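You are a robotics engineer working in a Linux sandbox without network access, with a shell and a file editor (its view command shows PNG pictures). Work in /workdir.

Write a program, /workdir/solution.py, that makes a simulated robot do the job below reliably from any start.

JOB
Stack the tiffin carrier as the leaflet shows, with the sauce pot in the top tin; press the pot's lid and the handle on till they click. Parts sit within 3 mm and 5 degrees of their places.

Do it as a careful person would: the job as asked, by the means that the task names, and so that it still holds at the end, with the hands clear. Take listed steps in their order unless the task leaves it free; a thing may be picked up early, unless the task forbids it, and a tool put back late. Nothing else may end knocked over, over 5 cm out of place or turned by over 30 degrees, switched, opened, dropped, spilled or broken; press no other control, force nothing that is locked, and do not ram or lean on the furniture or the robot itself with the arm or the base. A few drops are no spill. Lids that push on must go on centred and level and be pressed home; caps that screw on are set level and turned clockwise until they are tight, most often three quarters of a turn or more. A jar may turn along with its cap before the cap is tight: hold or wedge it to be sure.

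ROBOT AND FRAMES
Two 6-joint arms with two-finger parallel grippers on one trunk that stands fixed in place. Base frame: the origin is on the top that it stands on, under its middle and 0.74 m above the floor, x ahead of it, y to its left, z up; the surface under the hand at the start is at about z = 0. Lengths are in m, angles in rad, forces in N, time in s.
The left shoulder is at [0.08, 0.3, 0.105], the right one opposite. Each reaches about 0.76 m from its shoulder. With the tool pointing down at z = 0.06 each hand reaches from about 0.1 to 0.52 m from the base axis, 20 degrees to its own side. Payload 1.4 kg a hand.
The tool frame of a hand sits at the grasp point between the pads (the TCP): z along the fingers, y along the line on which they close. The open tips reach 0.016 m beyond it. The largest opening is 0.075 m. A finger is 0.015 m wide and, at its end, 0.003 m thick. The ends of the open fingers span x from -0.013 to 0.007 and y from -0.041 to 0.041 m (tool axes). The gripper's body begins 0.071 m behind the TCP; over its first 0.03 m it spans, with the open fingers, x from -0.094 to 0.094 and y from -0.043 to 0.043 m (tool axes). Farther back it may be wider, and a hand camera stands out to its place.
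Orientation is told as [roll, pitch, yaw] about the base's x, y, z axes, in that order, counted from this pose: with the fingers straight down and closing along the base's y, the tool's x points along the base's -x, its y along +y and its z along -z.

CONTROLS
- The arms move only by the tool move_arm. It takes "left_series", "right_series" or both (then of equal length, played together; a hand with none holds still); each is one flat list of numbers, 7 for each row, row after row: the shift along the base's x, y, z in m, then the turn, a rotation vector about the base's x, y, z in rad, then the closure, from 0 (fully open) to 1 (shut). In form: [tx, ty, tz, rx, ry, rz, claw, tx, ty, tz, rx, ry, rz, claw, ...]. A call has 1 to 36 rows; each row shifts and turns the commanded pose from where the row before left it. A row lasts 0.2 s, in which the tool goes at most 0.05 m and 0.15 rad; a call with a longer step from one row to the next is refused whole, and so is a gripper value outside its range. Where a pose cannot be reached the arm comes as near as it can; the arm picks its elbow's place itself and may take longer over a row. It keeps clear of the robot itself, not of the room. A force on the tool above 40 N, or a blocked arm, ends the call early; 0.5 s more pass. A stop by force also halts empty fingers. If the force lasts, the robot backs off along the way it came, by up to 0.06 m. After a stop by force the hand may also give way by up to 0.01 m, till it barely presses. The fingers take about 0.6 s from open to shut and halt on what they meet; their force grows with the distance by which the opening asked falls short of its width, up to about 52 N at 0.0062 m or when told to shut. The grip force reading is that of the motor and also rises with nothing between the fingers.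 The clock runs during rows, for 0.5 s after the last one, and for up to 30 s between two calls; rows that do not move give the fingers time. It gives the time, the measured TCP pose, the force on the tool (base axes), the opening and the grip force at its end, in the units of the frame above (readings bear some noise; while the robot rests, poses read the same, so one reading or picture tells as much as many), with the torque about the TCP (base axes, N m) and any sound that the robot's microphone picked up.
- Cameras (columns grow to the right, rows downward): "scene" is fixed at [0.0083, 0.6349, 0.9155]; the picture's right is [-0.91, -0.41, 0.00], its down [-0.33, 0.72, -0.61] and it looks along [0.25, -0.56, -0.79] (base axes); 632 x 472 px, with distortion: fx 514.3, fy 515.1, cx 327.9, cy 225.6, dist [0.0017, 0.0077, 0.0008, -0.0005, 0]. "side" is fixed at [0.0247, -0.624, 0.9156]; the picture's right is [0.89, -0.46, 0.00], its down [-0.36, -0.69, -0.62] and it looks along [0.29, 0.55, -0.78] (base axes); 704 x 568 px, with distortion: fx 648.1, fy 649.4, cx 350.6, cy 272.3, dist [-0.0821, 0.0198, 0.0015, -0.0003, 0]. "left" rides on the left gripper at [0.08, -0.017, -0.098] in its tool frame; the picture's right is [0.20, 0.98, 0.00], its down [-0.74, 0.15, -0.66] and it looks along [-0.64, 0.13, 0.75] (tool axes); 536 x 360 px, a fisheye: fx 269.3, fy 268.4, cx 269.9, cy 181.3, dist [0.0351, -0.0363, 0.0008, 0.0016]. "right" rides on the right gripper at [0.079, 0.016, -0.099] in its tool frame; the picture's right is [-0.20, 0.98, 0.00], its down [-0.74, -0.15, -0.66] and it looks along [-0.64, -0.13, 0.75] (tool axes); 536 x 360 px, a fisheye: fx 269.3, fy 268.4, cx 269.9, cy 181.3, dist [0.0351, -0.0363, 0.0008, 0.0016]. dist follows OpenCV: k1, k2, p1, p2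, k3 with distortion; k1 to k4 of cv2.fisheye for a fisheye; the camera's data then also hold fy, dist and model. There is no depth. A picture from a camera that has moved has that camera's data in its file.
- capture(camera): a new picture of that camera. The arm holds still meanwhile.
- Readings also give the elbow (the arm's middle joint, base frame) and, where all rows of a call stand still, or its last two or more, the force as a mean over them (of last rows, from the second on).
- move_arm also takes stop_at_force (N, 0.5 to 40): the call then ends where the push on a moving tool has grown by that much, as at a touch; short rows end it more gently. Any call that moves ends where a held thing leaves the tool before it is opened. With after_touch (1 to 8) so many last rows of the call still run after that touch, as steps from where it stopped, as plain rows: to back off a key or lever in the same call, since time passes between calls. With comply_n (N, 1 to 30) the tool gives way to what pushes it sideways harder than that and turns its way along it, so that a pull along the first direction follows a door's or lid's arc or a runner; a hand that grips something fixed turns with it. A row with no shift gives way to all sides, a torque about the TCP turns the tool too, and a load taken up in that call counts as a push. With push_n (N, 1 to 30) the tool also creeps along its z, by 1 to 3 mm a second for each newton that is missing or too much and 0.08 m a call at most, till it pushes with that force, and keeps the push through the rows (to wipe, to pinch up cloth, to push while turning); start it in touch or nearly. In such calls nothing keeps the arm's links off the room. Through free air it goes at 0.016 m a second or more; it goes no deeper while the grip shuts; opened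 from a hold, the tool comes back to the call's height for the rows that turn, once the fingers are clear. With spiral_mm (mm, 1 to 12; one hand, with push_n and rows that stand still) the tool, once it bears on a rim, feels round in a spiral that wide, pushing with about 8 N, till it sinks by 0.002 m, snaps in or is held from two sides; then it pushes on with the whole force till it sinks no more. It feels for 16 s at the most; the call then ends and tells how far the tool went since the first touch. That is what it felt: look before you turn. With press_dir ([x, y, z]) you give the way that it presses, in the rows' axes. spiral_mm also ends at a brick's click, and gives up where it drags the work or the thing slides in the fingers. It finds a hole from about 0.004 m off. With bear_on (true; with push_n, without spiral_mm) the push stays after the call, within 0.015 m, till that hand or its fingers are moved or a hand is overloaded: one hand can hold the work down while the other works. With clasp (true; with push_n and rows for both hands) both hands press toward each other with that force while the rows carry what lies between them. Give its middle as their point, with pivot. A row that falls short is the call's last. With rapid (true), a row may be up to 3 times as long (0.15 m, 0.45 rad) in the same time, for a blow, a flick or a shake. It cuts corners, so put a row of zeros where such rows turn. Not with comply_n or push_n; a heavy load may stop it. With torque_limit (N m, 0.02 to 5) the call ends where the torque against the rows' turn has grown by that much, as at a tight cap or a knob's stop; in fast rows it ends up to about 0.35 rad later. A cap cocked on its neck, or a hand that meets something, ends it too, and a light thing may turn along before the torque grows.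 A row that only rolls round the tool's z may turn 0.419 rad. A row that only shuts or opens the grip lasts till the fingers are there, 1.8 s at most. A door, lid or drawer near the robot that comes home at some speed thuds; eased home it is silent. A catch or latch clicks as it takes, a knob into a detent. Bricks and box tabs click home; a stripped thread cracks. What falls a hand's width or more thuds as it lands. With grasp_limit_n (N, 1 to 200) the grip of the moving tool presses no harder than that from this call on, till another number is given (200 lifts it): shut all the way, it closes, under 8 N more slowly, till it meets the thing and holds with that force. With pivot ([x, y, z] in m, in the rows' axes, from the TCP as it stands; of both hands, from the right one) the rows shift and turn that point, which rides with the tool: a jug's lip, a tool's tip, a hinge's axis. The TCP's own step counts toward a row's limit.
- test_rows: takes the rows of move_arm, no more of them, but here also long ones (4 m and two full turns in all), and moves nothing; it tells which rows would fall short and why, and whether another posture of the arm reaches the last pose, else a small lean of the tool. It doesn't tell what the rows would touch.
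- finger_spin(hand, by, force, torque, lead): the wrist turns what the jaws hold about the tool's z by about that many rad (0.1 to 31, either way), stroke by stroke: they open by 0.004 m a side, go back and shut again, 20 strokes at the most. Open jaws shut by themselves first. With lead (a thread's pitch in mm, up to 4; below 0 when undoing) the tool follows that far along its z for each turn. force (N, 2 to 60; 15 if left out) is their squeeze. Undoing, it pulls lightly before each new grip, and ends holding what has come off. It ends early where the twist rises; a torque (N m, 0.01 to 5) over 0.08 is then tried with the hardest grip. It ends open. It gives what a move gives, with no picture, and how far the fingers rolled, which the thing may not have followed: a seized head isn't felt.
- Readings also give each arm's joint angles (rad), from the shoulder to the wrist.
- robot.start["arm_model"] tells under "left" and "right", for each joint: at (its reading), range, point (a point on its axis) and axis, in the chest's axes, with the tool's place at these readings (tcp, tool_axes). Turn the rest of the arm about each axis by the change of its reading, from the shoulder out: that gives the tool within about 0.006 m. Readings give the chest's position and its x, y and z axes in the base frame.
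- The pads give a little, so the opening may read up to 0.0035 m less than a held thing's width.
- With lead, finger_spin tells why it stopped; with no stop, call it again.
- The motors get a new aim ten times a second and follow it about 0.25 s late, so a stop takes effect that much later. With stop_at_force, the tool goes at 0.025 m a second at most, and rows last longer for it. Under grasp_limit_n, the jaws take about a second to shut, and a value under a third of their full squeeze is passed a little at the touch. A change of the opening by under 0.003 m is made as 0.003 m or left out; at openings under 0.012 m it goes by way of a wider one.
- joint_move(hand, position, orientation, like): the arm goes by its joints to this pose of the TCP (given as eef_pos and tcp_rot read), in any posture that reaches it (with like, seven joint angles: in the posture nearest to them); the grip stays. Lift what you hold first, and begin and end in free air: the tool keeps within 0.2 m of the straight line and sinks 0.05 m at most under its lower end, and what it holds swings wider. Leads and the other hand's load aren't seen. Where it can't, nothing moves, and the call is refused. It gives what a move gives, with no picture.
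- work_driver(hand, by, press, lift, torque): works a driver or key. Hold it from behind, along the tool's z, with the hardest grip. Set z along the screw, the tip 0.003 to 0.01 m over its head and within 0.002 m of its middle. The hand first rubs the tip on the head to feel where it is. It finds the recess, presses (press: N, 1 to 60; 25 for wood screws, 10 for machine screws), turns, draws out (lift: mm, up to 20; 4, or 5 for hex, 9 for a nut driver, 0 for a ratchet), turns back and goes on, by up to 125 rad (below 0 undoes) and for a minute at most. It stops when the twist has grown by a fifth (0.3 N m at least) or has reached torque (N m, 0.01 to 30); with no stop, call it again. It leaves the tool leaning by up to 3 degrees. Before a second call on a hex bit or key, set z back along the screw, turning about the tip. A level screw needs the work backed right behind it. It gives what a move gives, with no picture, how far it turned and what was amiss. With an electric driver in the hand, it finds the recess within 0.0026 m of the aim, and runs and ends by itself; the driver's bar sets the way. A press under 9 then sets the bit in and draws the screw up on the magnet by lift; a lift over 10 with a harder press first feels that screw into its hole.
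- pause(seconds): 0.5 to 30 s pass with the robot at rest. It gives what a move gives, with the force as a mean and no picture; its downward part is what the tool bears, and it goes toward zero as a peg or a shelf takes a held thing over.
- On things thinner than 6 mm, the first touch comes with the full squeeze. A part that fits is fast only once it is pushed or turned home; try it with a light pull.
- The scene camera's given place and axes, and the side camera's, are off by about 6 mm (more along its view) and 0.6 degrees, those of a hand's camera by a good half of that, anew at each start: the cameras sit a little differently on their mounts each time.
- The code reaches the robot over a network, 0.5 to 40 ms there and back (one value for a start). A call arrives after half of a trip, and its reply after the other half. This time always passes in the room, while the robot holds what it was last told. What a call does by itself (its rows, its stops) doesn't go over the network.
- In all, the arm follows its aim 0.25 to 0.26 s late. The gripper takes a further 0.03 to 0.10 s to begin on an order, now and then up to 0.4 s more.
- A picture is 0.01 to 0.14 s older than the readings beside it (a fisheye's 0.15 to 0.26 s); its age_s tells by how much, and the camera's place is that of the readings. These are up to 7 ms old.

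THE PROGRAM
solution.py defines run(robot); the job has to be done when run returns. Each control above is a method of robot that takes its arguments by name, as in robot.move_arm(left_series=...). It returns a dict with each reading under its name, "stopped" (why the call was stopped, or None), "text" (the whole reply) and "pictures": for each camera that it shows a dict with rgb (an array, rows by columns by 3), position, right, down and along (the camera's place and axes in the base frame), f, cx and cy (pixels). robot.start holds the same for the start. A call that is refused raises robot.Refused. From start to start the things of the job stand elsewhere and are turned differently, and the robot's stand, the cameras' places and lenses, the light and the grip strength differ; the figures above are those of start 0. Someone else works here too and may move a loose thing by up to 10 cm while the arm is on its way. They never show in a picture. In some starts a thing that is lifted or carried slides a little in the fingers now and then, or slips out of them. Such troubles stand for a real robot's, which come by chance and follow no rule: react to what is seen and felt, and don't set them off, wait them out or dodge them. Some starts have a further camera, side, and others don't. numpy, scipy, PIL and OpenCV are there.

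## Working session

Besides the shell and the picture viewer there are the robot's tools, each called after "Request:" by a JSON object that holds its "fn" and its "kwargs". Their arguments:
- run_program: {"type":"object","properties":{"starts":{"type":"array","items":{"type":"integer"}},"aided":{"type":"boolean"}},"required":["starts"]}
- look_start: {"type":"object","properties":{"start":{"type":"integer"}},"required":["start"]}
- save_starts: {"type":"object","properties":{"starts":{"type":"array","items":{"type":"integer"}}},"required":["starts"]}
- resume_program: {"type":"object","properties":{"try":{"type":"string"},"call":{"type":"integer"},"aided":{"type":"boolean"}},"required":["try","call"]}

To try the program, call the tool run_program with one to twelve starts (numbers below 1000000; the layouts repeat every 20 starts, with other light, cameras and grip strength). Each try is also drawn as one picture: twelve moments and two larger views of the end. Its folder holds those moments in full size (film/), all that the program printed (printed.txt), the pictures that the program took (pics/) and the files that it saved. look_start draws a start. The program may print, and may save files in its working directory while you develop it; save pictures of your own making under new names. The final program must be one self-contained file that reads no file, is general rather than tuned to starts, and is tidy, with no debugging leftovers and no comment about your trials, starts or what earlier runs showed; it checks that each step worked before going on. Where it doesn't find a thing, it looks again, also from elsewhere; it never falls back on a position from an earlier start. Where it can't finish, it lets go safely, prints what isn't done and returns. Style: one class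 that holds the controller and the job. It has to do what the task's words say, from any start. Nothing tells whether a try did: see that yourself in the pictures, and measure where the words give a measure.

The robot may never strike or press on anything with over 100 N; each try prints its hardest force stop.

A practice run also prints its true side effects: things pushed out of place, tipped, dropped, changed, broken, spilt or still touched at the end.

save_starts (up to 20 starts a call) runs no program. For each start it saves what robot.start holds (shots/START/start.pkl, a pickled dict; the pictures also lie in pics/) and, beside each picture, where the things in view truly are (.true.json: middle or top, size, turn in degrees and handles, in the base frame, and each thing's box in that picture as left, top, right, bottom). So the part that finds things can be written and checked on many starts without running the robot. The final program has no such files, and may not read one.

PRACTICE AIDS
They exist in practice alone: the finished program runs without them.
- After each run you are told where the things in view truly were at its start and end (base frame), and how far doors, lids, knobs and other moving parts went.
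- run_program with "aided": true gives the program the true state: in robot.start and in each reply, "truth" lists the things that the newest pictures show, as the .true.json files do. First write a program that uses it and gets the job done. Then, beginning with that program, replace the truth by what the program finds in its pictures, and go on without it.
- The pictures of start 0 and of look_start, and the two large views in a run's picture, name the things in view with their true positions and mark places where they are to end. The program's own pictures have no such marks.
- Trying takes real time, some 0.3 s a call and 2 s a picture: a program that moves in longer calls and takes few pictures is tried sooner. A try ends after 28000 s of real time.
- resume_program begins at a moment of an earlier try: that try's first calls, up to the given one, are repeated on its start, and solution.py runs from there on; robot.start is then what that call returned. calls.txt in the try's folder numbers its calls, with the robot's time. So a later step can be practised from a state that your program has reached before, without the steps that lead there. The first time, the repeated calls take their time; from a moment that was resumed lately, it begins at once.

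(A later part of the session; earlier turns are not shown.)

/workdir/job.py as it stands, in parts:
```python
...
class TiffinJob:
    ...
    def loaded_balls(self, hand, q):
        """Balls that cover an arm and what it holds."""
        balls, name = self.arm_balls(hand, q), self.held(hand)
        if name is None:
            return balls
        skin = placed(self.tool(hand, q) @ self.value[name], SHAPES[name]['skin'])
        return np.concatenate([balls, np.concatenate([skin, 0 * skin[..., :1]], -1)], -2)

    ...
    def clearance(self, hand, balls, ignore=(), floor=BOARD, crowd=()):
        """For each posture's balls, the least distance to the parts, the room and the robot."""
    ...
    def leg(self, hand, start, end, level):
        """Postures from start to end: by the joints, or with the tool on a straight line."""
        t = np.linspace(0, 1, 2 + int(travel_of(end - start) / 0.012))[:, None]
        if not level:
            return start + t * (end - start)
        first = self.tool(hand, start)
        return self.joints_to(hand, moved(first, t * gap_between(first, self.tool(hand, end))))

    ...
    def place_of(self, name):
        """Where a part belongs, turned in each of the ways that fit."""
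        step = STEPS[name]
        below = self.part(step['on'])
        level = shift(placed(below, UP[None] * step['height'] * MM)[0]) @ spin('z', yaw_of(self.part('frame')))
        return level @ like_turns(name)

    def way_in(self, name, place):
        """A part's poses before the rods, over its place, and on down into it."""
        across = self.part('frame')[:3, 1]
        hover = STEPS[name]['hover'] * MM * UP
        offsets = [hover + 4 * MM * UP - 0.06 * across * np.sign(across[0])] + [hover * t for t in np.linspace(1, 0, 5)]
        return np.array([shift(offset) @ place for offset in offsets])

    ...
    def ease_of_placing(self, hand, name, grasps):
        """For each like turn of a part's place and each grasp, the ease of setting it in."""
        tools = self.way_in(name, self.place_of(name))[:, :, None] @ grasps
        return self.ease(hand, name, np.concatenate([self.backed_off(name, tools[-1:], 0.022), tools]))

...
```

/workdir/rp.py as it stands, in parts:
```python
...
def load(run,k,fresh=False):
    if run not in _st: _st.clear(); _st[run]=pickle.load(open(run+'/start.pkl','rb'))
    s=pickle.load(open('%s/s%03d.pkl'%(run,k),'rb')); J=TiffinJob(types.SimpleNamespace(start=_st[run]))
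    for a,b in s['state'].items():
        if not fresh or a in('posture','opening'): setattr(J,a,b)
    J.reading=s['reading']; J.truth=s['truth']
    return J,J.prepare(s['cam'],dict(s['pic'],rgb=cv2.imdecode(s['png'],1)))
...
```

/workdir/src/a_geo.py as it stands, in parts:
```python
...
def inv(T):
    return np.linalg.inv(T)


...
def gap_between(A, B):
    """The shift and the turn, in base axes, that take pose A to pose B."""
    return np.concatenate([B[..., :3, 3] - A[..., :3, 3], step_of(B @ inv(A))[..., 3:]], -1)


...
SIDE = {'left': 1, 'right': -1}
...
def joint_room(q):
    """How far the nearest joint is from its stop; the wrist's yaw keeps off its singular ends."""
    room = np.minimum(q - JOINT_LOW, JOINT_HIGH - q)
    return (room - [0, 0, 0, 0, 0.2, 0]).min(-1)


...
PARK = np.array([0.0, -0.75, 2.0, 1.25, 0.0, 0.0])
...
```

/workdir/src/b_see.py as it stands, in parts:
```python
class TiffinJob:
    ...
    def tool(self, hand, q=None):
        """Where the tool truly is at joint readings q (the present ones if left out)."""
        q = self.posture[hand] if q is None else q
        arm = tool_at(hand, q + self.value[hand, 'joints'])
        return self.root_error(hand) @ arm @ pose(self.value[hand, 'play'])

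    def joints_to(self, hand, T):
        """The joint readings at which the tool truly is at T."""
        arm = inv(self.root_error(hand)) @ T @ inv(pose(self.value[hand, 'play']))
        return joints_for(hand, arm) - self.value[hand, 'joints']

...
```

```bash
cd /workdir && cat src/c_find.py src/d_plan.py
```

```text
    # ------------------------------------------------------------ finding things

    def resting_poses(self, name):
        """The ways a part can lie on the top, about the spot where its colour or disc is."""
        if name == 'handle':
            lying = shift([0, -48 * MM, 13 * MM]) @ spin('x', -95 * DEG)
            return [(np.eye(4), np.pi), (lying, 2 * np.pi)]
        return [(np.eye(4), SHAPES[name].get('turn', 0))]

    def ring_score(self, view, middles, radii, cue):
        """For each middle, the mean edge strength along level circles round it."""
        back, score = inv(self.camera(view['camera'])).astype(np.float32), np.zeros(len(middles))
        for out, radius in zip(circle(24), itertools.cycle(radii)):
            uv, ahead = [pixels(view, placed(back, (middles + radius * MM * out + way).astype(np.float32)))
                         for way in (0, MM * np.cross(UP, out))]
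            way = np.round(np.arctan2(*(ahead - uv).T[::-1]) * 8 / np.pi).astype(int) + 4
            inside = in_picture(view, uv)
            u, v = np.where(inside[:, None], uv + 0.5, 0).astype(int).T
            score += inside * self.edge_map(view, cue, 2)[way % 16, v, u]
        return score / 24 / 255

    def likely_spots(self, view, name, rest, count):
        """Places on the top where the picture hints at the part, the best first."""
        pitch, camera = 4 * MM, self.camera(view['camera'])
        xs, ys = np.arange(0.08, 0.68, pitch), np.arange(-0.58, 0.66, pitch)
        grid = np.stack(np.meshgrid(xs, ys, [BOARD], indexing='ij'), -1)[:, :, 0]
        if name == 'frame':
            score = in_picture(view, pixels(view, placed(inv(camera), grid))) * 1.0
        else:
            paint, patch = next(iter(SHAPES[name]['patches'].items()))
            middle = placed(rest, patch).mean(0)
            spots = grid + unit((camera[:3, 3] - grid) * [1, 1, 0]) * middle[0] + middle[2] * UP
            hits = self.painted(view, paint, pixels(view, placed(inv(camera), spots)))
            score = cv2.GaussianBlur(hits.astype(np.float32), (0, 0), {'pot': 8, 'lid': 12, 'handle': 12}.get(name, 20) * MM / pitch)
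            score[score < 0.1] = 0
        for other in self.known():
            if other not in (name, 'leaflet', 'frame') and other not in self.holder:
                keep_off = 0.05 if other in TINS + ('cover',) else 0.02
                score[np.linalg.norm((grid - self.part(other)[:3, 3])[..., :2], axis=2) < keep_off] = 0
        if view['camera'] in SIDE:
            score[np.linalg.norm(grid - camera[:3, 3], axis=2) > 0.7] = 0
        middles, least = grid[score > 0], 0.1
        if name == 'frame':
            score[score > 0] = (self.ring_score(view, middles + 3 * MM * UP, [56], 'any')
                                - 1.5 * self.ring_score(view, middles + 3 * MM * UP, [38, 18, 30], 'any'))
            least = 0.03
        elif name in TINS + ('cover',):
            ring = (6, 55, 'cream') if name == 'cover' else (43, 55.4, 'dark on ' + name)
            score[score > 0] = score[score > 0] ** 0.3 * self.ring_score(view, middles + ring[0] * MM * UP, ring[1:2], ring[2])
            least = 0.04
        found = []
        while len(found) < count and score.max() > least:
            found.append(grid[np.unravel_index(score.argmax(), score.shape)])
            score[np.linalg.norm(grid - found[-1], axis=2) < 0.03] = 0
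        return found

    def camera_doubt(self, camera, name, T):
        """How unsure the camera's own pose leaves a part that is truly at T."""
        kept = dict(self.value), self.cov.copy(), dict(self.index)
        self.believe(name, T, np.zeros((6, 6)))
        slope = self.linearise(camera, name)[1]
        cov = slope @ self.cov @ slope.T
        self.value, self.cov, self.index = kept
        return cov

    def best_turn(self, view, name, T, which, span, blur, about=np.eye(4)):
        """Turns a part about the z axis of another frame in it till its edges match best."""
        options = T @ about @ spin('z', np.arange(0, span, 6 * DEG)) @ inv(about)
        scores = []
        for option in options:
            seen = self.samples(view, name, option, which)
            scores.append(self.edge_score(view, seen, np.zeros((1, 6)), blur)[0] * seen['share'] ** 0.2)
        return options[np.argmax(scores)]

    def fit_at(self, view, name, spot, rest, span):
        """Fits a part that the picture shows at a spot of the top, turned any way."""
        back = inv(self.camera(view['camera']))
        T = back @ shift(spot)
        tilt = {'pot': 11, 'lid': 9, 'frame': 0.3, 'handle': 3}.get(name, 4)
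        wide = self.camera_doubt(view['camera'], name, shift(spot)) + spread(60, 3, tilt, 5 if name == 'handle' else 1)
        across = np.linalg.svd(inv(T)[None, :3, 3])[2][1:] @ np.eye(3, 6)
        wide = inv(inv(wide) + across.T @ across / ((7 if name in TINS else 5) * MM) ** 2)
        near, unturned = spread(1.5, 1.5, 2, 4), spread(0, 0, 0, 30)
        if name == 'handle':
            T = self.best_turn(view, name, T @ rest, 'edges', span, 3, inv(rest))
            turn = np.kron(np.eye(2), (inv(T) @ back)[:3, :3])
            return self.best_fit(view, name, T, turn @ wide @ turn.T + spread(2, 2, 2, 2), tries=4)
        if 'body' not in SHAPES[name]:
            return self.best_fit(view, name, T, wide, tries=5)
        fit = self.best_fit(view, name, T, wide, 'body', 4)
        if not self.convincing(view, name, fit, 0.55):
            return None
        if name == 'frame':
            T = self.best_turn(view, name, back @ shift((inv(back) @ fit['pose'])[:3, 3]), 'marks', span, 3)
            turn = np.kron(np.eye(2), (inv(T) @ back)[:3, :3])
            near = turn @ inv(inv(wide + unturned) + fit['weight'].T @ fit['weight'] / 16) @ turn.T
            near[5, :] = near[:, 5] = 0
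            return self.best_fit(view, name, T, near + spread(1, 1, 1, 4), tries=4)
        return self.best_fit(view, name, self.best_turn(view, name, fit['pose'], 'marks', span, 1), near)

    def detect(self, view, name):
        """Looks for a part anywhere on the top; where the picture only hints at it, that is noted."""
        eye, fits = self.camera(view['camera'])[:3, 3], []
        for rest, span in self.resting_poses(name):
            spots = self.likely_spots(view, name, rest, 3)
            self.hints[name] += spots[:2]
            for spot in spots:
                if np.linalg.norm(spot - eye) < 0.5:
                    fits.append(self.fit_at(view, name, spot, rest, span))
                    if self.proven(view, name, fits[-1]):
                        break
        fits = [fit for fit in fits if self.proven(view, name, fit)]
        if not fits:
            return None
        fit = max(fits, key=lambda f: f['support'])
        self.adopt(view, name, fit)
        return fit

    def adopt(self, view, name, fit):
        """Starts the belief about a part that lies on the top from one fit."""
        T = self.camera(view['camera']) @ fit['pose']
        self.believe(name, T, spread(40, 40, 15, 15))
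        if name != 'handle':
            level = shift(T[:3, 3] * [1, 1, 0] + UP * (5 * MM if name == 'leaflet' else BOARD)) @ spin('z', yaw_of(T))
            height, tilt = {'frame': (0.3, 0.1), 'leaflet': (2, 0.5)}.get(name, (4, 10))
            self.fuse(None, name, level, np.diag([0, 0, 1 / (height * MM), 1 / (tilt * DEG), 1 / (tilt * DEG), 0])[2:5])
        self.fuse(view['camera'], name, fit['measured'], fit['weight'] * (0.1 if name == 'leaflet' else 1))
        self.hints[name], self.misses[name] = [], 0

    def detect_leaflet(self, view):
        """Looks for the leaflet's stand, which the arms have to keep off, behind the frame."""
        back, frame = inv(self.camera(view['camera'])), self.part('frame')[:3, 3]
        fits = []
        for dx, dy in itertools.product((0.11, 0.16), (-0.08, 0, 0.08)):
            T = shift([frame[0] + dx, frame[1] + dy, 5 * MM])
            wide = self.camera_doubt(view['camera'], 'leaflet', T) + spread(22, 2, 0.5, 4)
            fit = self.best_fit(view, 'leaflet', back @ T, wide, tries=2)
            if self.proven(view, 'leaflet', fit):
                fits.append(fit)
        if fits:
            self.adopt(view, 'leaflet', max(fits, key=lambda f: f['support']))
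        return bool(fits)

    # ------------------------------------------------------------ planning

    @contextlib.contextmanager
    def imagine(self, postures):
        """Lets the arms stand in other postures for a while, in thought only."""
        real = self.posture
        self.posture = {**real, **postures}
        try:
            yield
        finally:
            self.posture = real

    def held(self, hand):
        return next((name for name, holder in self.holder.items() if holder == hand), None)

    def arm_balls(self, hand, q, gap=None):
        """Balls (x, y, z, radius) that cover an arm, the gripper's first."""
        gap = self.gap(hand) if gap is None else gap
        links = self.root_error(hand) @ np.array(arm_links(hand, q + self.value[hand, 'joints']))
        groups = zip(links[[3, 0, 1, 2]], [hand_balls(hand, gap)] + LINK_BALLS)
        return np.concatenate([np.concatenate([placed(T, b[:, :3]), np.broadcast_to(
            b[:, 3:], T.shape[:-2] + (len(b), 1))], -1) for T, b in groups], -2)

    def loaded_balls(self, hand, q):
        """Balls that cover an arm and what it holds."""
        balls, name = self.arm_balls(hand, q), self.held(hand)
        if name is None:
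            return balls
        skin = placed(self.tool(hand, q) @ self.value[name], SHAPES[name]['skin'])
        return np.concatenate([balls, np.concatenate([skin, 0 * skin[..., :1]], -1)], -2)

    def part_distance(self, name, points):
        """How far points are from a part, as far as that is under a hand's width."""
        shape, local = SHAPES[name], placed(inv(self.part(name)), points)
        distance = np.full(points.shape[:-1], 0.2)
        near = np.abs(local).max(-1) < {'leaflet': 1, 'frame': 0.32}.get(name, 0.18)
        local = local[near]
        outside = np.min([depth_outside(planes, local) for planes in shape.get('bulk', shape['solids'])], 0)
        if 'hollow' in shape:
            radius, _, floor = np.array(shape['hollow']) * MM
            outside = np.maximum(outside, np.minimum(radius - np.hypot(*local.T[:2]), local[:, 2] - floor))
        distance[near] = outside
        return distance

    def clearance(self, hand, balls, ignore=(), floor=BOARD, crowd=()):
        """For each posture's balls, the least distance to the parts, the room and the robot."""
        points, radii = balls[..., :3], balls[..., 3]
        height = points[..., 2] - floor
        height[:, HAND_BALLS:HAND_BALLS + 2] = 1
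        if ignore:
            height[:, BLADE_BALLS] = 1
        rooms = [height] + [depth_outside(planes, points) + 0.02 * (radii > 0.044) for planes in FIXTURES]
        rooms += [self.part_distance(name, points) for name in self.known()
                  if name not in ignore and name not in self.holder]
        if 'frame' in self.value:
            rooms.append(np.maximum(0.56 - np.abs(points[..., 1] - self.part('frame')[1, 3] - 0.0), points[..., 2] - 0.08))
        if 'frame' not in self.value or 'leaflet' not in self.value:
            front = self.part('frame')[0, 3] + 0.12 if 'frame' in self.value else 0
            rooms.append(np.maximum(depth_outside(TALL_THINGS, points), front - points[..., 0]))
        room = (np.min(rooms, 0) - radii).min(-1)
        others = np.vstack([self.loaded_balls(OTHER[hand], self.posture[OTHER[hand]]), *crowd]
                           + [[*arm_root(OTHER[hand])[:2], 0.04, 0.06]])
        room = np.minimum(room, self.ball_gaps(balls, others) - 0.008)
        own_base = np.broadcast_to([*arm_root(hand)[:2], 0.04, 0.06], (len(balls), 1, 4))
        own = np.concatenate([balls[:, HAND_BALLS:HAND_BALLS + 8], own_base], 1)
        front = np.delete(balls, np.arange(HAND_BALLS, HAND_BALLS + sum(map(len, LINK_BALLS))), 1)
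        return np.minimum(room, self.ball_gaps(front, own))

    @staticmethod
    def ball_gaps(first, second):
        a, b = first[..., :3].astype(np.float32), np.swapaxes(second[..., :3], -1, -2).astype(np.float32)
        squares = np.square(a).sum(-1, keepdims=True) + np.square(b).sum(-2, keepdims=True) - 2 * a @ b
        return (np.sqrt(np.abs(squares)) - first[..., 3:] - second[..., None, :, 3]).min((-1, -2))

    def leg(self, hand, start, end, level):
        """Postures from start to end: by the joints, or with the tool on a straight line."""
        t = np.linspace(0, 1, 2 + int(travel_of(end - start) / 0.012))[:, None]
        if not level:
            return start + t * (end - start)
        first = self.tool(hand, start)
        return self.joints_to(hand, moved(first, t * gap_between(first, self.tool(hand, end))))

    def route(self, hand, goal, level):
        """A clear way to a posture, as a list of legs; a level one keeps the load upright."""
        ends = np.array([self.posture[hand], goal])
        end_room = self.clearance(hand, self.loaded_balls(hand, ends), floor=0.05) - 2 * MM
        end_spots = self.tool(hand, ends)[:, :3, 3]
        least_room = min(0.02, *joint_room(ends)) - 0.01

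        def clear(q):
            away = np.linalg.norm(self.tool(hand, q)[:, None, :3, 3] - end_spots, axis=2)
            needed = np.minimum((end_room + 0.2 * away).min(1), 0.025)
            return (joint_room(q) > least_room) & (self.clearance(hand, self.loaded_balls(hand, q), floor=0.05) > needed)

        def passable(start, end):
            q = self.leg(hand, start, end, level)
            return np.abs(np.diff(q, axis=0)).max() < 0.25 and clear(q[::4]).all() and clear(q).all()

        if passable(*ends):
            return [self.leg(hand, *ends, level)]
        for scatter in (0.5, 1.0, 1.8):
            t = self.random.uniform(-0.3, 1.3, (600, 1)).clip(0, 1)
            noise = self.random.normal(size=(600, 6)) * scatter * self.random.uniform(0.2, 1, (600, 1))
            if level:
                first, last = self.tool(hand, ends)
                steps = t * gap_between(last, first) * [1, 1, 1, 0, 0, 1] + noise * [0.1, 0.1, 0.06, 0, 0, 1]
                vias = self.joints_to(hand, moved(last, steps))
            else:
                vias = ends[0] + t * (ends[1] - ends[0]) + noise * [0.4, 0.4, 0.4, 0.5, 0.5, 0.6]
            vias = vias[joint_room(vias) > 0.03]
            nodes = np.vstack([ends, vias[clear(vias)][:120]]) if len(vias) else ends
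            lengths, checked = travel_of(nodes[:, None] - nodes) ** 1.2 + 0.06, set()
            lengths[0, 1] = np.inf
            for _ in range(250):
                distance, before = dijkstra(lengths, indices=0, return_predecessors=True)
                if np.isinf(distance[1]):
                    break
                way = [1]
                while way[0]:
                    way.insert(0, before[way[0]])
                for a, b in zip(way, way[1:]):
                    if (a, b) not in checked and not passable(nodes[a], nodes[b]):
                        lengths[a, b] = lengths[b, a] = np.inf
                        break
                    checked.add((a, b))
                else:
                    return [self.leg(hand, nodes[a], nodes[b], level) for a, b in zip(way, way[1:])]
        raise Trouble(f'the {hand} arm finds no clear way')

    def vantages(self, hand, spot, sight, distances, elevations, crowd=()):
        """Postures from which a hand's camera sees a spot, the best first. The function sight
        tells, for an arm that is imagined there, how good the view is."""
        draw, count = self.random.uniform, 20000
        camera = (shift(spot) @ spin('z', draw(0, 2 * np.pi, count))
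                  @ spin('y', (90 + draw(*elevations, count)) * DEG) @ shift(-UP * draw(*distances, (count, 1)))
                  @ spin('z', draw(0, 2 * np.pi, count)) @ spin('y', draw(-25, 25, count) * DEG)
                  @ spin('x', -draw(8, 22, count) * DEG))
        q = self.joints_to(hand, camera @ inv(self.camera_on_tool(hand)))
        q = q[joint_room(q) > 0.12][:500]
        if len(q):
            q = q[self.clearance(hand, self.loaded_balls(hand, q), floor=0.05, crowd=crowd) > 0.03]
        effort = travel_of(q - self.posture[hand]) + 0.5 * travel_of(q - PARK)
        scored = []
        for i in np.argsort(effort)[:60]:
            with self.imagine({hand: q[i]}):
                scored.append((sight() - 0.15 * effort[i], i))
        return [q[i] for _, i in sorted(scored, reverse=True)]

    def share_seen(self, camera, name):
        view = dict(self.lenses[camera], camera=camera)
        return self.samples(view, name, inv(self.camera(camera)) @ self.part(name))['share']

    def place_of(self, name):
        """Where a part belongs, turned in each of the ways that fit."""
        step = STEPS[name]
        below = self.part(step['on'])
        level = shift(placed(below, UP[None] * step['height'] * MM)[0]) @ spin('z', yaw_of(self.part('frame')))
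        return level @ like_turns(name)

    def way_in(self, name, place):
        """A part's poses before the rods, over its place, and on down into it."""
        across = self.part('frame')[:3, 1]
        hover = STEPS[name]['hover'] * MM * UP
        offsets = [hover + 4 * MM * UP - 0.06 * across * np.sign(across[0])] + [hover * t for t in np.linspace(1, 0, 5)]
        return np.array([shift(offset) @ place for offset in offsets])

    def backed_off(self, name, tool, by):
        """Tool poses from which open fingers can go straight to a grasp, or leave it."""
        return tool @ shift(-UP * by) if name == 'handle' else shift(UP * by) @ tool

    def ease(self, hand, name, tools):
        """How easily an arm goes through rows of tool poses: 1 is with room to spare, under 0 not at all."""
        q = self.joints_to(hand, tools)
        ease = np.minimum(joint_room(q).min(0) / 0.15, 1.0)
        able = ease > 0
        if able.any():
            with self.imagine({OTHER[hand]: PARK}):
                balls = self.arm_balls(hand, q[:, able].reshape(-1, 6), STEPS[name]['opening'] * MM)
                room = self.clearance(hand, balls, ignore=(name,)).reshape(len(q), -1).min(0)
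            ease[able] = np.minimum(ease[able], (room + 2 * MM) / 0.014)
        return ease - 0.03 * np.abs(q[-1, ..., 3:]).sum(-1)

    def ease_of_taking(self, hand, name, part):
        """For each like turn of a part that lies at this pose and each grasp, the ease and the tool's pose."""
        tools = part @ like_turns(name)[:, None] @ STEPS[name]['grasps']
        ease = self.ease(hand, name, np.array([shift(UP * 0.05) @ tools, self.backed_off(name, tools, 0.045),
                                               self.backed_off(name, tools, 0.02), tools]))
        if name not in TINS:
            ease = np.minimum(ease, 2.5 - np.abs(tools[..., 2, 1]) / np.sin(15 * DEG))
            ease -= 0.5 * np.abs(tools[..., 2, 1])
        return ease, tools

    def ease_of_placing(self, hand, name, grasps):
        """For each like turn of a part's place and each grasp, the ease of setting it in."""
        tools = self.way_in(name, self.place_of(name))[:, :, None] @ grasps
        return self.ease(hand, name, np.concatenate([self.backed_off(name, tools[-1:], 0.022), tools]))

    def choose_grasp(self, name):
        """The hand and the tool's pose on the part that suit both taking and placing it best."""
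        options = []
        for hand in SIDE:
            grasps = STEPS[name]['grasps']
            taking, tools = self.ease_of_taking(hand, name, self.part(name))
            placing = self.ease_of_placing(hand, name, grasps).max(0)
            ease = np.minimum(taking, placing) + 0.1 * (taking + placing) + 0.3 * -grasps[:, 2, 2] * (name != 'handle')
            best = np.unravel_index(ease.argmax(), ease.shape)
            options.append((ease[best], min(taking[best], placing[best[1]]), hand, inv(self.part(name)) @ tools[best]))
        return max(options, key=lambda option: option[0])[1:]
```

```bash
cd /workdir && cat src/e_move.py src/f_look.py dbg.py x1.py rp.py build.sh
```

```text
    # ------------------------------------------------------------ moving

    def note(self, reply):
        """Takes in the readings of a reply."""
        self.reading, self.at_rest = reply, True
        for hand in SIDE:
            q = joints_for(hand, self.read_tool(hand))
            travel = travel_of(q - self.posture[hand])
            self.posture[hand] = q
            if travel > 0.3 * MM:
                self.age_play(hand, travel)
                self.at_rest = False

    def settle(self):
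        for _ in range(8):
            if not self.at_rest:
                self.note(self.robot.pause(seconds=0.5))

    def send(self, hand, steps, **options):
        """Plays rows of shifts and turns; tells whether all of them ran."""
        rows = np.column_stack([steps, np.full(len(steps), 1 - self.opening[hand] / OPEN)])
        for first in range(0, len(rows), 36):
            self.note(self.robot.move_arm(**{hand + '_series': rows[first:first + 36].ravel().tolist()}, **options))
            if self.reading['stopped'] or 'out of reach' in self.reading['text']:
                return False
        return True

    def follow(self, hand, legs, pace, **options):
        """Moves along legs of postures by so much a row, easing into and out of each."""
        steps = []
        for q in legs:
            along = np.concatenate([[0], np.cumsum(travel_of(np.diff(q, axis=0)) + 1e-9)])
            turn = np.linalg.norm(gap_between(*tool_at(hand, np.array([q[:-1], q[1:]])))[:, 3:], axis=1).sum()
            count = int(max(along[-1] / pace, turn / (4 * pace))) + 1
            speeds = np.array([0.5] + [1] * count + [0.5, 0.2]) if count > 1 else np.ones(1)
            marks = np.concatenate([[0], np.cumsum(speeds)]) * along[-1] / speeds.sum()
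            tools = tool_at(hand, np.stack([np.interp(marks, along, joint) for joint in q.T], 1))
            for step in gap_between(tools[:-1], tools[1:]):
                pieces = int(max(np.linalg.norm(step[:3]) / 0.045, np.linalg.norm(step[3:]) / 0.14)) + 1
                steps += [step / pieces] * pieces
            steps.append(np.zeros(6))
        ran = self.send(hand, np.array(steps), **options)
        self.settle()
        return ran

    def travel(self, hand, goal):
        """Takes an arm to a posture through free air."""
        for _ in range(4):
            if travel_of(goal - self.posture[hand]) < 0.02:
                return
            loaded = self.held(hand) is not None
            self.follow(hand, self.route(hand, goal, loaded), 0.016 if loaded else 0.025)
            self.check_hold(hand)
        raise Trouble(f'the {hand} arm does not get where it should')

    def glide(self, hand, target, pace=0.008, **options):
        """Moves the tool on a straight line to a true pose."""
        q = self.leg(hand, self.posture[hand], self.joints_to(hand, target), True)
        q[0] = self.posture[hand]
        return self.follow(hand, [q], pace, **options)

    def creep(self, hand, target, within=0.7 * MM):
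        """Glides to a pose and makes up for what the soft joints leave out."""
        for _ in range(5):
            miss = gap_between(self.tool(hand), target)
            if np.linalg.norm(miss[:3]) < within and np.linalg.norm(miss[3:]) < within / 0.07:
                return
            self.glide(hand, target)
            self.check_hold(hand)

    def set_fingers(self, hand, opening, **options):
        self.opening[hand] = opening
        self.send(hand, np.zeros((3, 6)), **options)
        self.settle()

    def check_hold(self, hand):
        pass

    def park(self, hand):
        self.travel(hand, PARK)

    # ------------------------------------------------------------ looking

    def look(self, camera, names):
        """Takes a picture and measures these parts in it, the nearest first; gives view and fits."""
        view, fits = self.snap(camera), {}
        eye = self.camera(camera)[:3, 3]
        names = [name for name in names if name in self.value and name != 'leaflet' and camera in SIDE]
        for name in sorted(names, key=lambda n: np.linalg.norm(self.part(n)[:3, 3] - eye) + 0.1 * (n in ('frame', 'handle'))):
            slack = spread(4, 4, 5, 5) if name in self.holder else spread(3, 0.2, 0.1, 3) if name == 'frame' else spread(4, 2, 3, 4)
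            fits[name] = self.track(view, name, slack)
        return view, fits

    def scan(self, camera, wanted=None):
        """Measures all known parts in a new picture and looks for those that are missing."""
        view, fits = self.look(camera, self.known())
        for name in PROOF:
            lost = fits.get(name) is False or (name == wanted and not fits.get(name))
            if fits.get(name):
                self.misses[name] = 0
            elif name == 'leaflet':
                fits[name] = name in self.value or ('frame' in self.value and self.detect_leaflet(view))
            elif (lost or name not in self.value) and name not in self.holder and name not in self.done:
                self.misses[name] += lost
                fits[name] = self.detect(view, name)
                if self.misses[name] > 1 and not (name == 'frame' and self.done):
                    self.value.pop(name, None)
        return fits

    def go_and_see(self, hand, spot, sight, distances, elevations, crowd=()):
        """Takes a hand's camera to the best vantage on a spot that it can get to."""
        if self.opening[hand] != OPEN:
            self.set_fingers(hand, OPEN)
        for posture in self.vantages(hand, spot, sight, distances, elevations, crowd)[:3]:
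            with contextlib.suppress(Trouble):
                self.travel(hand, posture)
                return
        raise Trouble(f'the {hand} camera finds no vantage')

    def overlook(self, hand, spot, radius, wanted=None):
        """Looks at the ground round a spot from a new side."""
        ring = np.vstack([spot + UP * height + circle(12) * radius * share for share, height in ((0.4, 0.03), (1, 0), (1, 0.05))])
        if wanted in ('frame', 'leaflet'):
            ring = np.vstack([ring, ring + UP * 0.2])
        last = self.camera(hand)[:3, 3]

        def sight():
            return self.in_sight(hand, ring, wanted).mean() - 0.5 * (np.linalg.norm(self.camera(hand)[:3, 3] - last) < 0.07)

        self.park(OTHER[hand])
        self.go_and_see(hand, ring.mean(0), sight, (0.14 + radius, 0.24 + radius), (35, 62))
        return self.scan(hand, wanted)

    def spot_to_try(self, name):
        """Where to look for a part: where it was, where pictures hinted at it, or anywhere."""
        if name in self.value:
            return self.part(name)[:3, 3], 0.08
        if name == 'leaflet':
            return self.part('frame')[:3, 3] + [0.2, 0, 0], 0.22
        taken = [self.part(other)[:3, 3] for other in self.known() if other != 'leaflet']
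        hints = np.array([h for h in self.hints[name] if all(np.linalg.norm(h - t) > 0.04 for t in taken)])
        if not len(hints):
            return np.array([self.random.uniform(0.22, 0.5), self.random.uniform(-0.42, 0.5), 0]), 0.15
        close = np.linalg.norm(hints[:, None] - hints, axis=2) < 0.06
        close = close[close.sum(1).argmax()]
        self.hints[name] = list(hints[~close])
        return hints[close].mean(0), 0.1

    def find(self, name):
        """Gets a good look at a part, searching for it if need be."""
        for attempt in range(16):
            if attempt % 4 == 2:
                self.scan_from_afar()
                if name == 'leaflet' and name in self.value:
                    return
            spot, radius = self.spot_to_try(name)
            hand = 'left' if spot[1] > 0.15 * (attempt > 0) * (-1) ** attempt else 'right'
            with contextlib.suppress(Trouble):
                if self.overlook(hand, spot, radius, name).get(name):
                    return
        raise Trouble(f'the {name} part is not to be found')

    def scan_from_afar(self):
        for hand in SIDE:
            self.park(hand)
        for camera in self.lenses:
            if camera not in SIDE:
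                self.scan(camera)

    def survey(self):
        """Draws the arms back and finds all the parts."""
        for hand in SIDE:
            self.follow(hand, [self.leg(hand, self.posture[hand], PARK, False)], 0.025)
        self.scan_from_afar()
        for hand in SIDE:
            for x, y in ((0.42, 0.33), (0.34, 0.08)):
                with contextlib.suppress(Trouble):
                    self.overlook(hand, np.array([x, y * SIDE[hand], 0]), 0.15)
        for name in ('frame', 'leaflet', *STEPS):
            if name not in self.value:
                self.find(name)


import pickle, time
NAMES={'green':'green tiffin tin','yellow':'yellow tiffin tin','blue':'blue tiffin tin','pink':'pink tiffin tin','pot':'white sauce pot','lid':'red pot lid','cover':'cream tiffin cover','handle':'tiffin handle','frame':'tiffin frame','leaflet':'tiffin carrier leaflet'}
MID={'pot':13.5,'lid':8,'cover':14,'handle':28.5,'frame':104.5}
class Spy:
    def __init__(s,robot,job): s.r=robot; s.job=job; s.start=robot.start; s.Refused=robot.Refused; s.n=0
    def __getattr__(s,k):
        def call(**kw):
            r=getattr(s.r,k)(**kw); s.n+=1
            for t in r.get('truth') or []: s.job.truth[t['name']]=dict(t,at=s.n)
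            extra={a:b for a,b in r.items() if not a.startswith(('left_','right_','chest','text','truth','pictures','time')) and b is not None and 'joints allow' not in a and a!='taken'}
            if extra: s.job.log('   !',k,extra)
            return r
        return call
class Dbg(TiffinJob):
    def __init__(s,robot):
        s.truth={}; s.f=open('log.txt','w'); s.k=0; s.t0=time.time(); s.views=[]
        super().__init__(Spy(robot,s)); pickle.dump(robot.start,open('start.pkl','wb'))
    def log(s,*a):
        print('[%d|%.0f]'%(s.robot.n,time.time()-s.t0),*a,file=s.f,flush=True)
    def err(s,n):
        t=s.truth.get(NAMES[n])
        if not t or n not in s.value: return ''
        T=s.part(n); c=placed(T,np.array([[96.5,0,128] if n=='leaflet' else [0,0,MID.get(n,22.5)]])*MM)[0]
        e=((c-t['centre'])*1e3).round(1); y=(yaw_of(T)/DEG-t['yaw']+90+(90 if n=='leaflet' else 0))%180-90
        return 'e%s%s t%.0f/%d%s'%(e,' y%.1f'%y if 'turn' in SHAPES[n] else '',tilt_of(T)/DEG,t['tilt'],'' if t['at']==s.robot.n else ' (old)')
    def true(s,n):
        t=s.truth.get(NAMES[n]); return t and (t['centre'],t['yaw'],t['tilt'],t.get('foot_top_z'))
    def flush(s):
        if s.views:
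            view,k,marks=s.views.pop(); S=2
            im=cv2.resize(view['rgb'],None,fx=S,fy=S,interpolation=cv2.INTER_CUBIC)
            for n,uv in marks.items():
                for u in uv:
                    x,y=((u+.5)*S).astype(int); im[max(y-1,0):y+1,max(x-1,0):x+1]=(0,255,0) if n!='green' else (255,0,255)
            cv2.imwrite('o%03d.jpg'%k,im[...,::-1])
    def mark(s,view,n):
        if n in s.value and s.views:
            T=inv(s.camera(view['camera']))@s.part(n); s.views[-1][2][n]=s.samples(view,n,T)['uv']
    def snap(s,cam):
        s.flush(); v=super().snap(cam); s.k+=1; s.views.append((v,s.k,{})); s.log('PIC',s.k,cam)
        pickle.dump(dict(cam=cam,png=cv2.imencode('.png',v['rgb'])[1],pic={k:x for k,x in v.items() if k not in('rgb','channels','maps','chroma','slopes')},truth=s.truth,
            state={k:getattr(s,k) for k in ('value','index','cov','holder','posture','opening')},reading={k:x for k,x in s.reading.items() if k not in ('pictures','truth')}),open('s%03d.pkl'%s.k,'wb'))
        return v
    def track(s,view,n,*a,**k):
        f=super().track(view,n,*a,**k)
        if f is not None: s.mark(view,n); s.log('    ',n,'sup %.2f sh %.2f sur %.0f'%(f['support'],f['share'],f['surprise']) if f else 'FAIL',s.err(n))
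        return f
    def adopt(s,view,n,f):
        super().adopt(view,n,f); s.mark(view,n); s.log('     NEW',n,'sup %.2f sh %.2f'%(f['support'],f['share']),s.err(n))
    def find(s,n,*a,**k): s.log('FIND',n); return super().find(n,*a,**k)
    def route(s,h,g,l):
        t=time.process_time(); r=super().route(h,g,l); s.log('route',h,len(r),'%.1fs'%(time.process_time()-t)); return r
    def force(s,h): return np.round(s.reading[h+'_force'],1)
def mm(step): return np.concatenate([step[:3]/MM,step[3:]/DEG]).round(1)
def take(J,name):
    J.find(name)
    ease,hand,grasp=J.choose_grasp(name); J.log('GRASP',name,hand,'%.2f'%ease,'lean',np.arccos(-grasp[2,2])/DEG)
    J.park(OTHER[hand]); J.set_fingers(hand,STEPS[name]['opening']*MM)
    J.travel(hand,J.joints_to(hand,J.backed_off(name,J.part(name)@grasp,0.045)))
    for by in (0.045,0.022):
        J.creep(hand,J.backed_off(name,J.part(name)@grasp,by),2*MM); J.look(hand,[name])
    J.creep(hand,J.backed_off(name,J.part(name)@grasp,0.022),1*MM)
    J.creep(hand,J.part(name)@grasp,1*MM); J.look(hand,[name]); J.log('before close',mm(step_of(inv(J.tool(hand))@J.part(name)@grasp)),J.force(hand),J.true(name))
    J.set_fingers(hand,0,grasp_limit_n=STEPS[name]['squeeze']); J.log('gap',J.gap(hand),J.reading[hand+'_finger_force'],J.force(hand))
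    J.believe(name,inv(J.tool(hand))@J.part(name),spread(2,2,3,3)); J.holder[name]=hand
    J.look(hand,[name]); J.log('in hand',mm(step_of(J.value[name]@grasp)),J.true(name))
    J.glide(hand,shift(UP*0.05)@J.tool(hand)); J.doubt(name,spread(2,2,3,3)); J.look(hand,[name]); J.log('lifted',mm(step_of(J.value[name]@grasp)),J.true(name),J.force(hand),J.gap(hand))
    return hand,grasp
def miss(J,name,T): return mm(gap_between(J.part(name),T))
def bring(J,hand,name):
    obs=OTHER[hand]; k=J.ease_of_placing(hand,name,inv(J.value[name])[None]); J.log('ease',k.max()); k=k[:,0].argmax()
    way=lambda: J.way_in(name,J.place_of(name)[k]); tool=lambda T: T@inv(J.value[name])
    Q=J.joints_to(hand,tool(way())); crowd=list(J.loaded_balls(hand,Q))
    def sight():
        with J.imagine({hand:Q[1]}): a=J.share_seen(obs,name),J.share_seen(obs,STEPS[name]['on'])
        with J.imagine({hand:Q[-1]}): b=J.share_seen(obs,name)
        return a[0]+0.6*a[1]+0.5*b
    J.go_and_see(obs,way()[1][:3,3]+UP*0.01,sight,(0.17,0.27),(10,60),crowd)
    J.look(obs,['frame',*J.done[-2:]])
    J.travel(hand,J.joints_to(hand,tool(way()[0])))
    def both(tag,T):
        J.look(obs,['frame',name,*J.done[-1:]]); J.look(hand,['frame',name,*J.done[-1:]]); J.log(tag,miss(J,name,T()),J.force(hand),J.true(name),J.true('frame'))
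    J.creep(hand,tool(way()[0]),2*MM); both('gate',lambda:way()[0])
    J.creep(hand,tool(way()[0]),2*MM)
    for i in range(3):
        J.creep(hand,tool(way()[1]),0.6*MM); both('hover',lambda:way()[1])
    return k,both,tool
def run(robot):
    J=Dbg(robot)
    try:
        J.survey()
        for n in SHAPES: J.log(n,J.err(n) or 'missing')
        for name in TINS[:2]:
            hand,grasp=take(J,name)
            k,both,tool=bring(J,hand,name)
            top=STEPS[name]['hover']
            for h in [top-5,top-11,top-20,top-60,40,8,2,-2,-5]:
                T=lambda: shift(UP*h*MM)@J.place_of(name)[k]
                J.glide(hand,tool(T()),stop_at_force=12); both('down %d'%h,T)
            T=J.part(name); J.set_fingers(hand,0.016); del J.holder[name]; J.believe(name,T,spread(2,2,3,3)); J.done.append(name)
            J.glide(hand,J.backed_off(name,J.tool(hand),0.025)); both('released',lambda:J.place_of(name)[k])
            J.park(hand)
    finally:
        J.flush()
import sys,pickle,types,glob,time,os
from job import *
import job
from otest import NAMES,MID,grid
_st={}
def load(run,k,fresh=False):
    if run not in _st: _st.clear(); _st[run]=pickle.load(open(run+'/start.pkl','rb'))
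    s=pickle.load(open('%s/s%03d.pkl'%(run,k),'rb')); J=TiffinJob(types.SimpleNamespace(start=_st[run]))
    for a,b in s['state'].items():
        if not fresh or a in('posture','opening'): setattr(J,a,b)
    J.reading=s['reading']; J.truth=s['truth']
    return J,J.prepare(s['cam'],dict(s['pic'],rgb=cv2.imdecode(s['png'],1)))
def wrong(J,view,n,fit):
    t=J.truth.get(NAMES[n]); T=J.camera(view['camera'])@fit['pose']
    c=placed(T,np.array([[96.5,0,128] if n=='leaflet' else [0,0,MID.get(n,22.5)]])*MM)[0]
    e=np.linalg.norm(c-t['centre']); y=abs((yaw_of(T)/DEG-t['yaw']+90+(90 if n=='leaflet' else 0))%180-90)*('turn' in SHAPES[n])
    return e,y,abs(tilt_of(T)/DEG-t['tilt'])
def show(J,view,n,T,S=380,label=''):
    seen=J.samples(view,n,T); uv=seen['uv']
    m=J.match(view,seen,1.5); ok=(np.abs(m[0])<1)&(m[1]>0.014)&m[2]
    c=(uv.min(0)+uv.max(0))/2; r=np.ptp(uv,axis=0).max()/2*1.2+4; k=S/2/r
    im=cv2.warpAffine(view['rgb'],np.array([[k,0,S/2-k*c[0]],[0,k,S/2-k*c[1]]]),(S,S),flags=cv2.INTER_CUBIC)
    im=(255*(im/255.)**.75).astype(np.uint8)
    for u,o in zip((uv-c)*k+S/2,ok): cv2.circle(im,tuple(int(a) for a in u),1,(0,255,0) if o else (255,0,0),-1)
    cv2.putText(im,label,(2,12),0,.42,(255,255,0),1); return im
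#!/bin/bash
# build.sh [debug modules]: joins the sources
cd /workdir; cat src/[a-z]_*.py > job.py; cat job.py "$@" > solution.py
```

```bash
cd /workdir && cut -c1-260 runs/009_start0/log.txt | head -90; echo ------; cut -c1-260 runs/009_start159/log.txt | head -60; ls runs/009_start0 runs/009_start159
```

```text
[6|9] PIC 1 scene
[7|11] PIC 2 side
[7|12] route left 2 0.1s
[10|17] PIC 3 left
[10|18]      NEW pink sup 0.90 sh 0.78 e[2.1 6.1 0.1] y-0.1 t10/10
[10|18]      NEW pot sup 0.86 sh 0.80 e[ 4.2 12.8 -0.6] t21/23
[10|20] route left 2 0.6s
[14|28] PIC 4 left
[14|28]      NEW cover sup 0.97 sh 0.98 e[-3.6 -4.4  0.2] t1/0
[14|30]      NEW frame sup 0.85 sh 0.77 e[-1.5 -5.  -0.5] y-0.5 t0/0
[14|31]      NEW leaflet sup 0.97 sh 0.61 e[-1.3 -4.7 -0. ] y-0.3 t0/0
[14|31] route left 1 0.0s
[17|36] route right 1 0.0s
[20|39] PIC 5 right
[20|40]      NEW green sup 0.88 sh 0.80 e[ 5.3  0.7 -0.1] y0.7 t2/0
[20|41]      NEW blue sup 0.75 sh 0.64 e[ 0.3 -1.1 -1.7] y0.5 t1/0
[20|41]      NEW lid sup 0.92 sh 1.00 e[11.4  6.7 -3.1] t1/0
[20|42] route right 1 0.0s
[24|47] PIC 6 right
[24|47]      lid sup 0.95 sh 1.00 sur 2 e[ 7.9  7.7 -3.6] t0/0
[24|47]      green sup 0.81 sh 0.80 sur 4 e[-3.4  5.   0.1] y-0.3 t0/0
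[24|47]      frame sup 0.82 sh 0.65 sur 3 e[-5.  -3.7 -0.5] y-0.6 t0/0
[24|48]      NEW yellow sup 0.82 sh 0.80 e[-1.7  0.9 -0.5] y-0.3 t1/0
[24|49]      NEW handle sup 0.76 sh 0.95 e[ 2.9  4.9 -6.6] y-0.9 t2/0
[24|49] green e[-1.7  0.8  1.2] y-0.6 t1/0
[24|49] yellow e[-1.7  0.9 -0.5] y-0.3 t1/0
[24|49] blue e[-1.7  0.9  1.5] y-0.4 t2/0
[24|49] pink e[-1.2 13.9  1.2] y0.0 t10/10
[24|49] handle e[ 2.9  4.9 -6.6] y-0.9 t2/0
[24|49] frame e[-5.  -3.7 -0.5] y-0.6 t0/0
[24|49] leaflet e[-4.9 -4.1 -0. ] y-0.4 t0/0
[24|49] pot e[ 2.4 14.7 -2.1] t22/23
[24|49] lid e[ 1.9  1.9 -3.3] t2/0
[24|49] cover e[-6.1 -3.5  2.1] t0/0
[24|49] FIND green
[24|49] route right 1 0.0s
[27|54] PIC 7 right
[27|54]      green sup 0.85 sh 0.76 sur 2 e[-0.1  1.6  1. ] y-0.4 t1/0
[27|54]      blue sup 0.72 sh 0.54 sur 2 e[-0.8  1.2  0.8] y0.2 t2/0
[27|54]      lid sup 0.76 sh 0.48 sur 4 e[ 7.1  6.3 -2.8] t3/0
[27|55] GRASP green right 0.97 lean 32.99999999999999
[29|57] route right 1 0.0s
[32|61] PIC 8 right
[32|61]      green sup 0.86 sh 0.70 sur 12 e[2.  5.2 0.7] y-0.5 t1/0
[38|65] PIC 9 right
[38|65]      green sup 0.92 sh 0.64 sur 2 e[1.9 5.1 0.7] y-0.5 t1/0
[52|74] PIC 10 right
[52|75]      green sup 0.86 sh 0.60 sur 2 e[1.9 5.  0.6] y-0.6 t1/0
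[52|75] before close [ 1.1  0.5 -0.3  0.   0.   0.1] [ 0.7  0.3 -0.5] ([0.45, -0.392, 0.031], 4.0, 0, [0.008, 0.053])
[54|78] gap 0.0037 51.4 [0.5 0.6 0. ]
[55|79] PIC 11 right
[55|79]      green sup 0.90 sh 0.56 sur 0 e[1.6 5.2 1.3] y-0.8 t2/0
[55|79] in hand [ 1.2  0.5 -0.4 -0.   0.2 -0.8] ([0.451, -0.392, 0.031], 5.0, 0, [0.008, 0.054])
[59|87] PIC 12 right
[59|87]      green sup 0.88 sh 0.56 sur 0 e[2.5 5.5 2.4] y-0.7 t4/3
[59|87] lifted [ 1.2  0.5 -0.2  0.   0.2 -0.9] ([0.441, -0.389, 0.066], 5.0, 3, [0.038, 0.093]) [ 0.4 -0.1 -2.9] 0.0037
[59|87] ease 0.9782204050640455
[59|88] route left 1 0.0s
[64|97] PIC 13 left
[64|97]      frame sup 0.77 sh 0.97 sur 5 e[-2.6  2.1 -0.5] y-0.3 t0/0
------
[5|9] PIC 1 scene
[6|11] PIC 2 side
[6|13] route left 2 0.1s
[9|18] PIC 3 left
[9|19]      NEW cover sup 0.96 sh 0.64 e[ 0.5 12.9  0.1] t0/0
[9|22] route left 1 0.0s
[13|28] PIC 4 left
[13|28]      cover sup 0.96 sh 0.61 sur 3 e[-10.8  19.8  -0.6] t2/0
[13|29]      NEW blue sup 0.78 sh 0.77 e[-5.2  8.1  1.5] y1.7 t6/7
[13|30]      NEW frame sup 0.89 sh 0.75 e[-4.1 11.4 -0.5] y0.6 t0/0
[13|31] route left 2 0.1s
[15|36] route right 1 0.0s
[20|41] PIC 5 right
[20|41]      NEW lid sup 0.91 sh 1.00 e[ 1.5 -4.   0.5] t3/0
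[20|44] route right 1 0.0s
[23|49] PIC 6 right
[23|49]      blue sup 0.72 sh 0.77 sur 3 e[-11.1   4.6   3. ] y0.8 t7/7
[23|49]      lid sup 0.92 sh 1.00 sur 4 e[-5.6  2.4 -2.6] t1/0
[23|52] FIND leaflet
[23|53] route right 2 0.1s
[25|57] route left 1 0.0s
[28|61] PIC 7 left
[28|62]      frame sup 0.86 sh 0.98 sur 10 e[-12.2   1.6  -0.5] y-0.2 t0/0
[28|62]      NEW leaflet sup 0.98 sh 0.77 e[-12.3  -0.1  -0.1] y-0.3 t0/0
[28|62] FIND green
[28|62] route left 1 0.0s
[30|67] route right 1 0.0s
[33|70] PIC 8 right
[33|70]      lid sup 0.91 sh 1.00 sur 3 e[-7.8  3.7 -3.3] t2/0
[33|71]      NEW green sup 0.78 sh 0.74 e[-9.1  6.2  0.5] y0.0 t0/0
[33|71] FIND yellow
[33|71] route right 1 0.0s
[35|75] route left 1 0.0s
[38|79] PIC 9 left
[38|79]      cover sup 0.97 sh 0.88 sur 1 e[-11.9   4.8  -0.8] t1/0
[38|79]      frame sup 0.88 sh 0.47 sur 2 e[-12.9   4.4  -0.4] y-0.4 t0/0
[38|80]      NEW yellow sup 0.78 sh 0.76 e[-11.6   5.7   0.8] y-0.7 t8/8
[38|82] FIND pink
runs/009_start0:
calls.txt
film
film.png
log.txt
o001.jpg
o002.jpg
o003.jpg
o004.jpg
o005.jpg
o006.jpg
o007.jpg
o008.jpg
o009.jpg
o010.jpg
o011.jpg
o012.jpg
o013.jpg
pics
printed.txt
s001.pkl
s002.pkl
s003.pkl
s004.pkl
s005.pkl
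s006.pkl
s007.pkl
s008.pkl
s009.pkl
s010.pkl
s011.pkl
s012.pkl
s013.pkl
solution.py
start.pkl

runs/009_start159:
calls.txt
film
film.png
log.txt
o001.jpg
o002.jpg
o003.jpg
o004.jpg
o005.jpg
o006.jpg
o007.jpg
o008.jpg
o009.jpg
pics
printed.txt
s001.pkl
s002.pkl
s003.pkl
s004.pkl
s005.pkl
s006.pkl
s007.pkl
s008.pkl
s009.pkl
solution.py
start.pkl
```

```bash
cd /workdir && export OMP_NUM_THREADS=1 && cat > t.py <<'E'
from rp import *
np.set_printoptions(precision=3,suppress=True,linewidth=160)
J,v=load('runs/009_start0',13)
name='green';hand='right'
k=J.ease_of_placing(hand,name,inv(J.value[name])[None]);print(k.ravel());k=k[:,0].argmax()
way=J.way_in(name,J.place_of(name)[k])@inv(J.value[name])
Q=J.joints_to(hand,way);print(Q,joint_room(Q)); print(J.posture)
ends=np.array([J.posture[hand],Q[0]])
print(J.clearance(hand,J.loaded_balls(hand,ends),floor=0.05))
q=J.leg(hand,*ends,True); print(np.c_[joint_room(q),J.clearance(hand,J.loaded_balls(hand,q),floor=0.05),J.tool(hand,q)[:,:3,3]][::3])
print(gap_between(*J.tool(hand,ends)))
J,v=load('runs/009_start159',9)
print(J.posture)
for h in SIDE: print(J.clearance(h,J.loaded_balls(h,np.array([J.posture[h],PARK])),floor=0.05), joint_room(J.posture[h]))
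q=J.leg('left',J.posture['left'],PARK,False);print(J.clearance('left',J.loaded_balls('left',q),floor=0.05))
E
python3 t.py; tail -5 runs/009_start159/printed.txt; tail -20 runs/009_start159/calls.txt | cut -c1-200
```

```text
[  0.978 -15.059]
[[ 1.046  0.034  1.333  1.139 -0.038 -0.079]
 [ 0.89   0.166  1.2    1.152 -0.124 -0.21 ]
 [ 0.891  0.103  1.466  0.949 -0.123 -0.21 ]
 [ 0.892  0.081  1.676  0.762 -0.123 -0.209]
 [ 0.893  0.09   1.848  0.58  -0.122 -0.208]
 [ 0.894  0.132  1.988  0.397 -0.122 -0.207]] [0.397 0.384 0.587 0.774 0.956 1.066]
{'left': array([-0.075, -0.086,  1.782,  0.987,  1.076, -0.216]), 'right': array([-0.054,  0.17 ,  1.793,  0.643,  0.174,  0.247])}
[-0.007  0.032]
[[ 0.893 -0.007  0.459 -0.332  0.093]
 [ 0.875  0.003  0.445 -0.309  0.103]
 [ 0.85   0.013  0.431 -0.286  0.113]
 [ 0.819  0.023  0.416 -0.263  0.123]
 [ 0.786  0.033  0.402 -0.24   0.134]
 [ 0.75   0.043  0.388 -0.218  0.144]
 [ 0.713  0.045  0.374 -0.195  0.154]
 [ 0.677  0.046  0.36  -0.172  0.164]
 [ 0.642  0.035  0.345 -0.149  0.174]
 [ 0.608  0.032  0.331 -0.126  0.184]
 [ 0.576  0.018  0.317 -0.104  0.194]
 [ 0.545 -0.001  0.303 -0.081  0.204]
 [ 0.514  0.018  0.289 -0.058  0.214]
 [ 0.482  0.016  0.275 -0.035  0.224]
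 [ 0.449 -0.001  0.26  -0.012  0.234]
 [ 0.411  0.021  0.246  0.01   0.244]]
[-0.217  0.35   0.154  0.053 -0.053  1.488]
{'left': array([-0.028, -0.72 ,  2.083,  1.405,  0.035, -1.193]), 'right': array([-0.016, -0.745,  2.008,  1.236, -0.016, -0.006])}
[0.051 0.029] 0.13066827627875277
[0.025 0.025] 0.2999673459156402
[0.051 0.052 0.052 0.052 0.053 0.053 0.054 0.054 0.054 0.048 0.04  0.034 0.03  0.029]
    t=time.process_time(); r=super().route(h,g,l); s.log('route',h,len(r),'%.1fs'%(time.process_time()-t)); return r
                             ~~~~~~~~~~~~~^^^^^^^
  File "solution.py", line 1110, in route
    raise Trouble(f'the {hand} arm finds no clear way')
<run_path>.Trouble: the left arm finds no clear way
19 49.9 s pause
20 50.0 s capture
21 57.4 s move_arm
22 58.5 s pause
23 58.5 s capture
24 66.5 s move_arm
25 67.5 s pause
26 73.1 s move_arm
27 74.1 s pause
28 74.1 s capture
29 80.4 s move_arm
30 81.4 s pause
31 85.6 s move_arm
32 86.6 s pause
33 86.6 s capture
34 91.8 s move_arm
35 92.8 s pause
36 97.0 s move_arm
37 98.0 s pause
38 98.1 s capture
```

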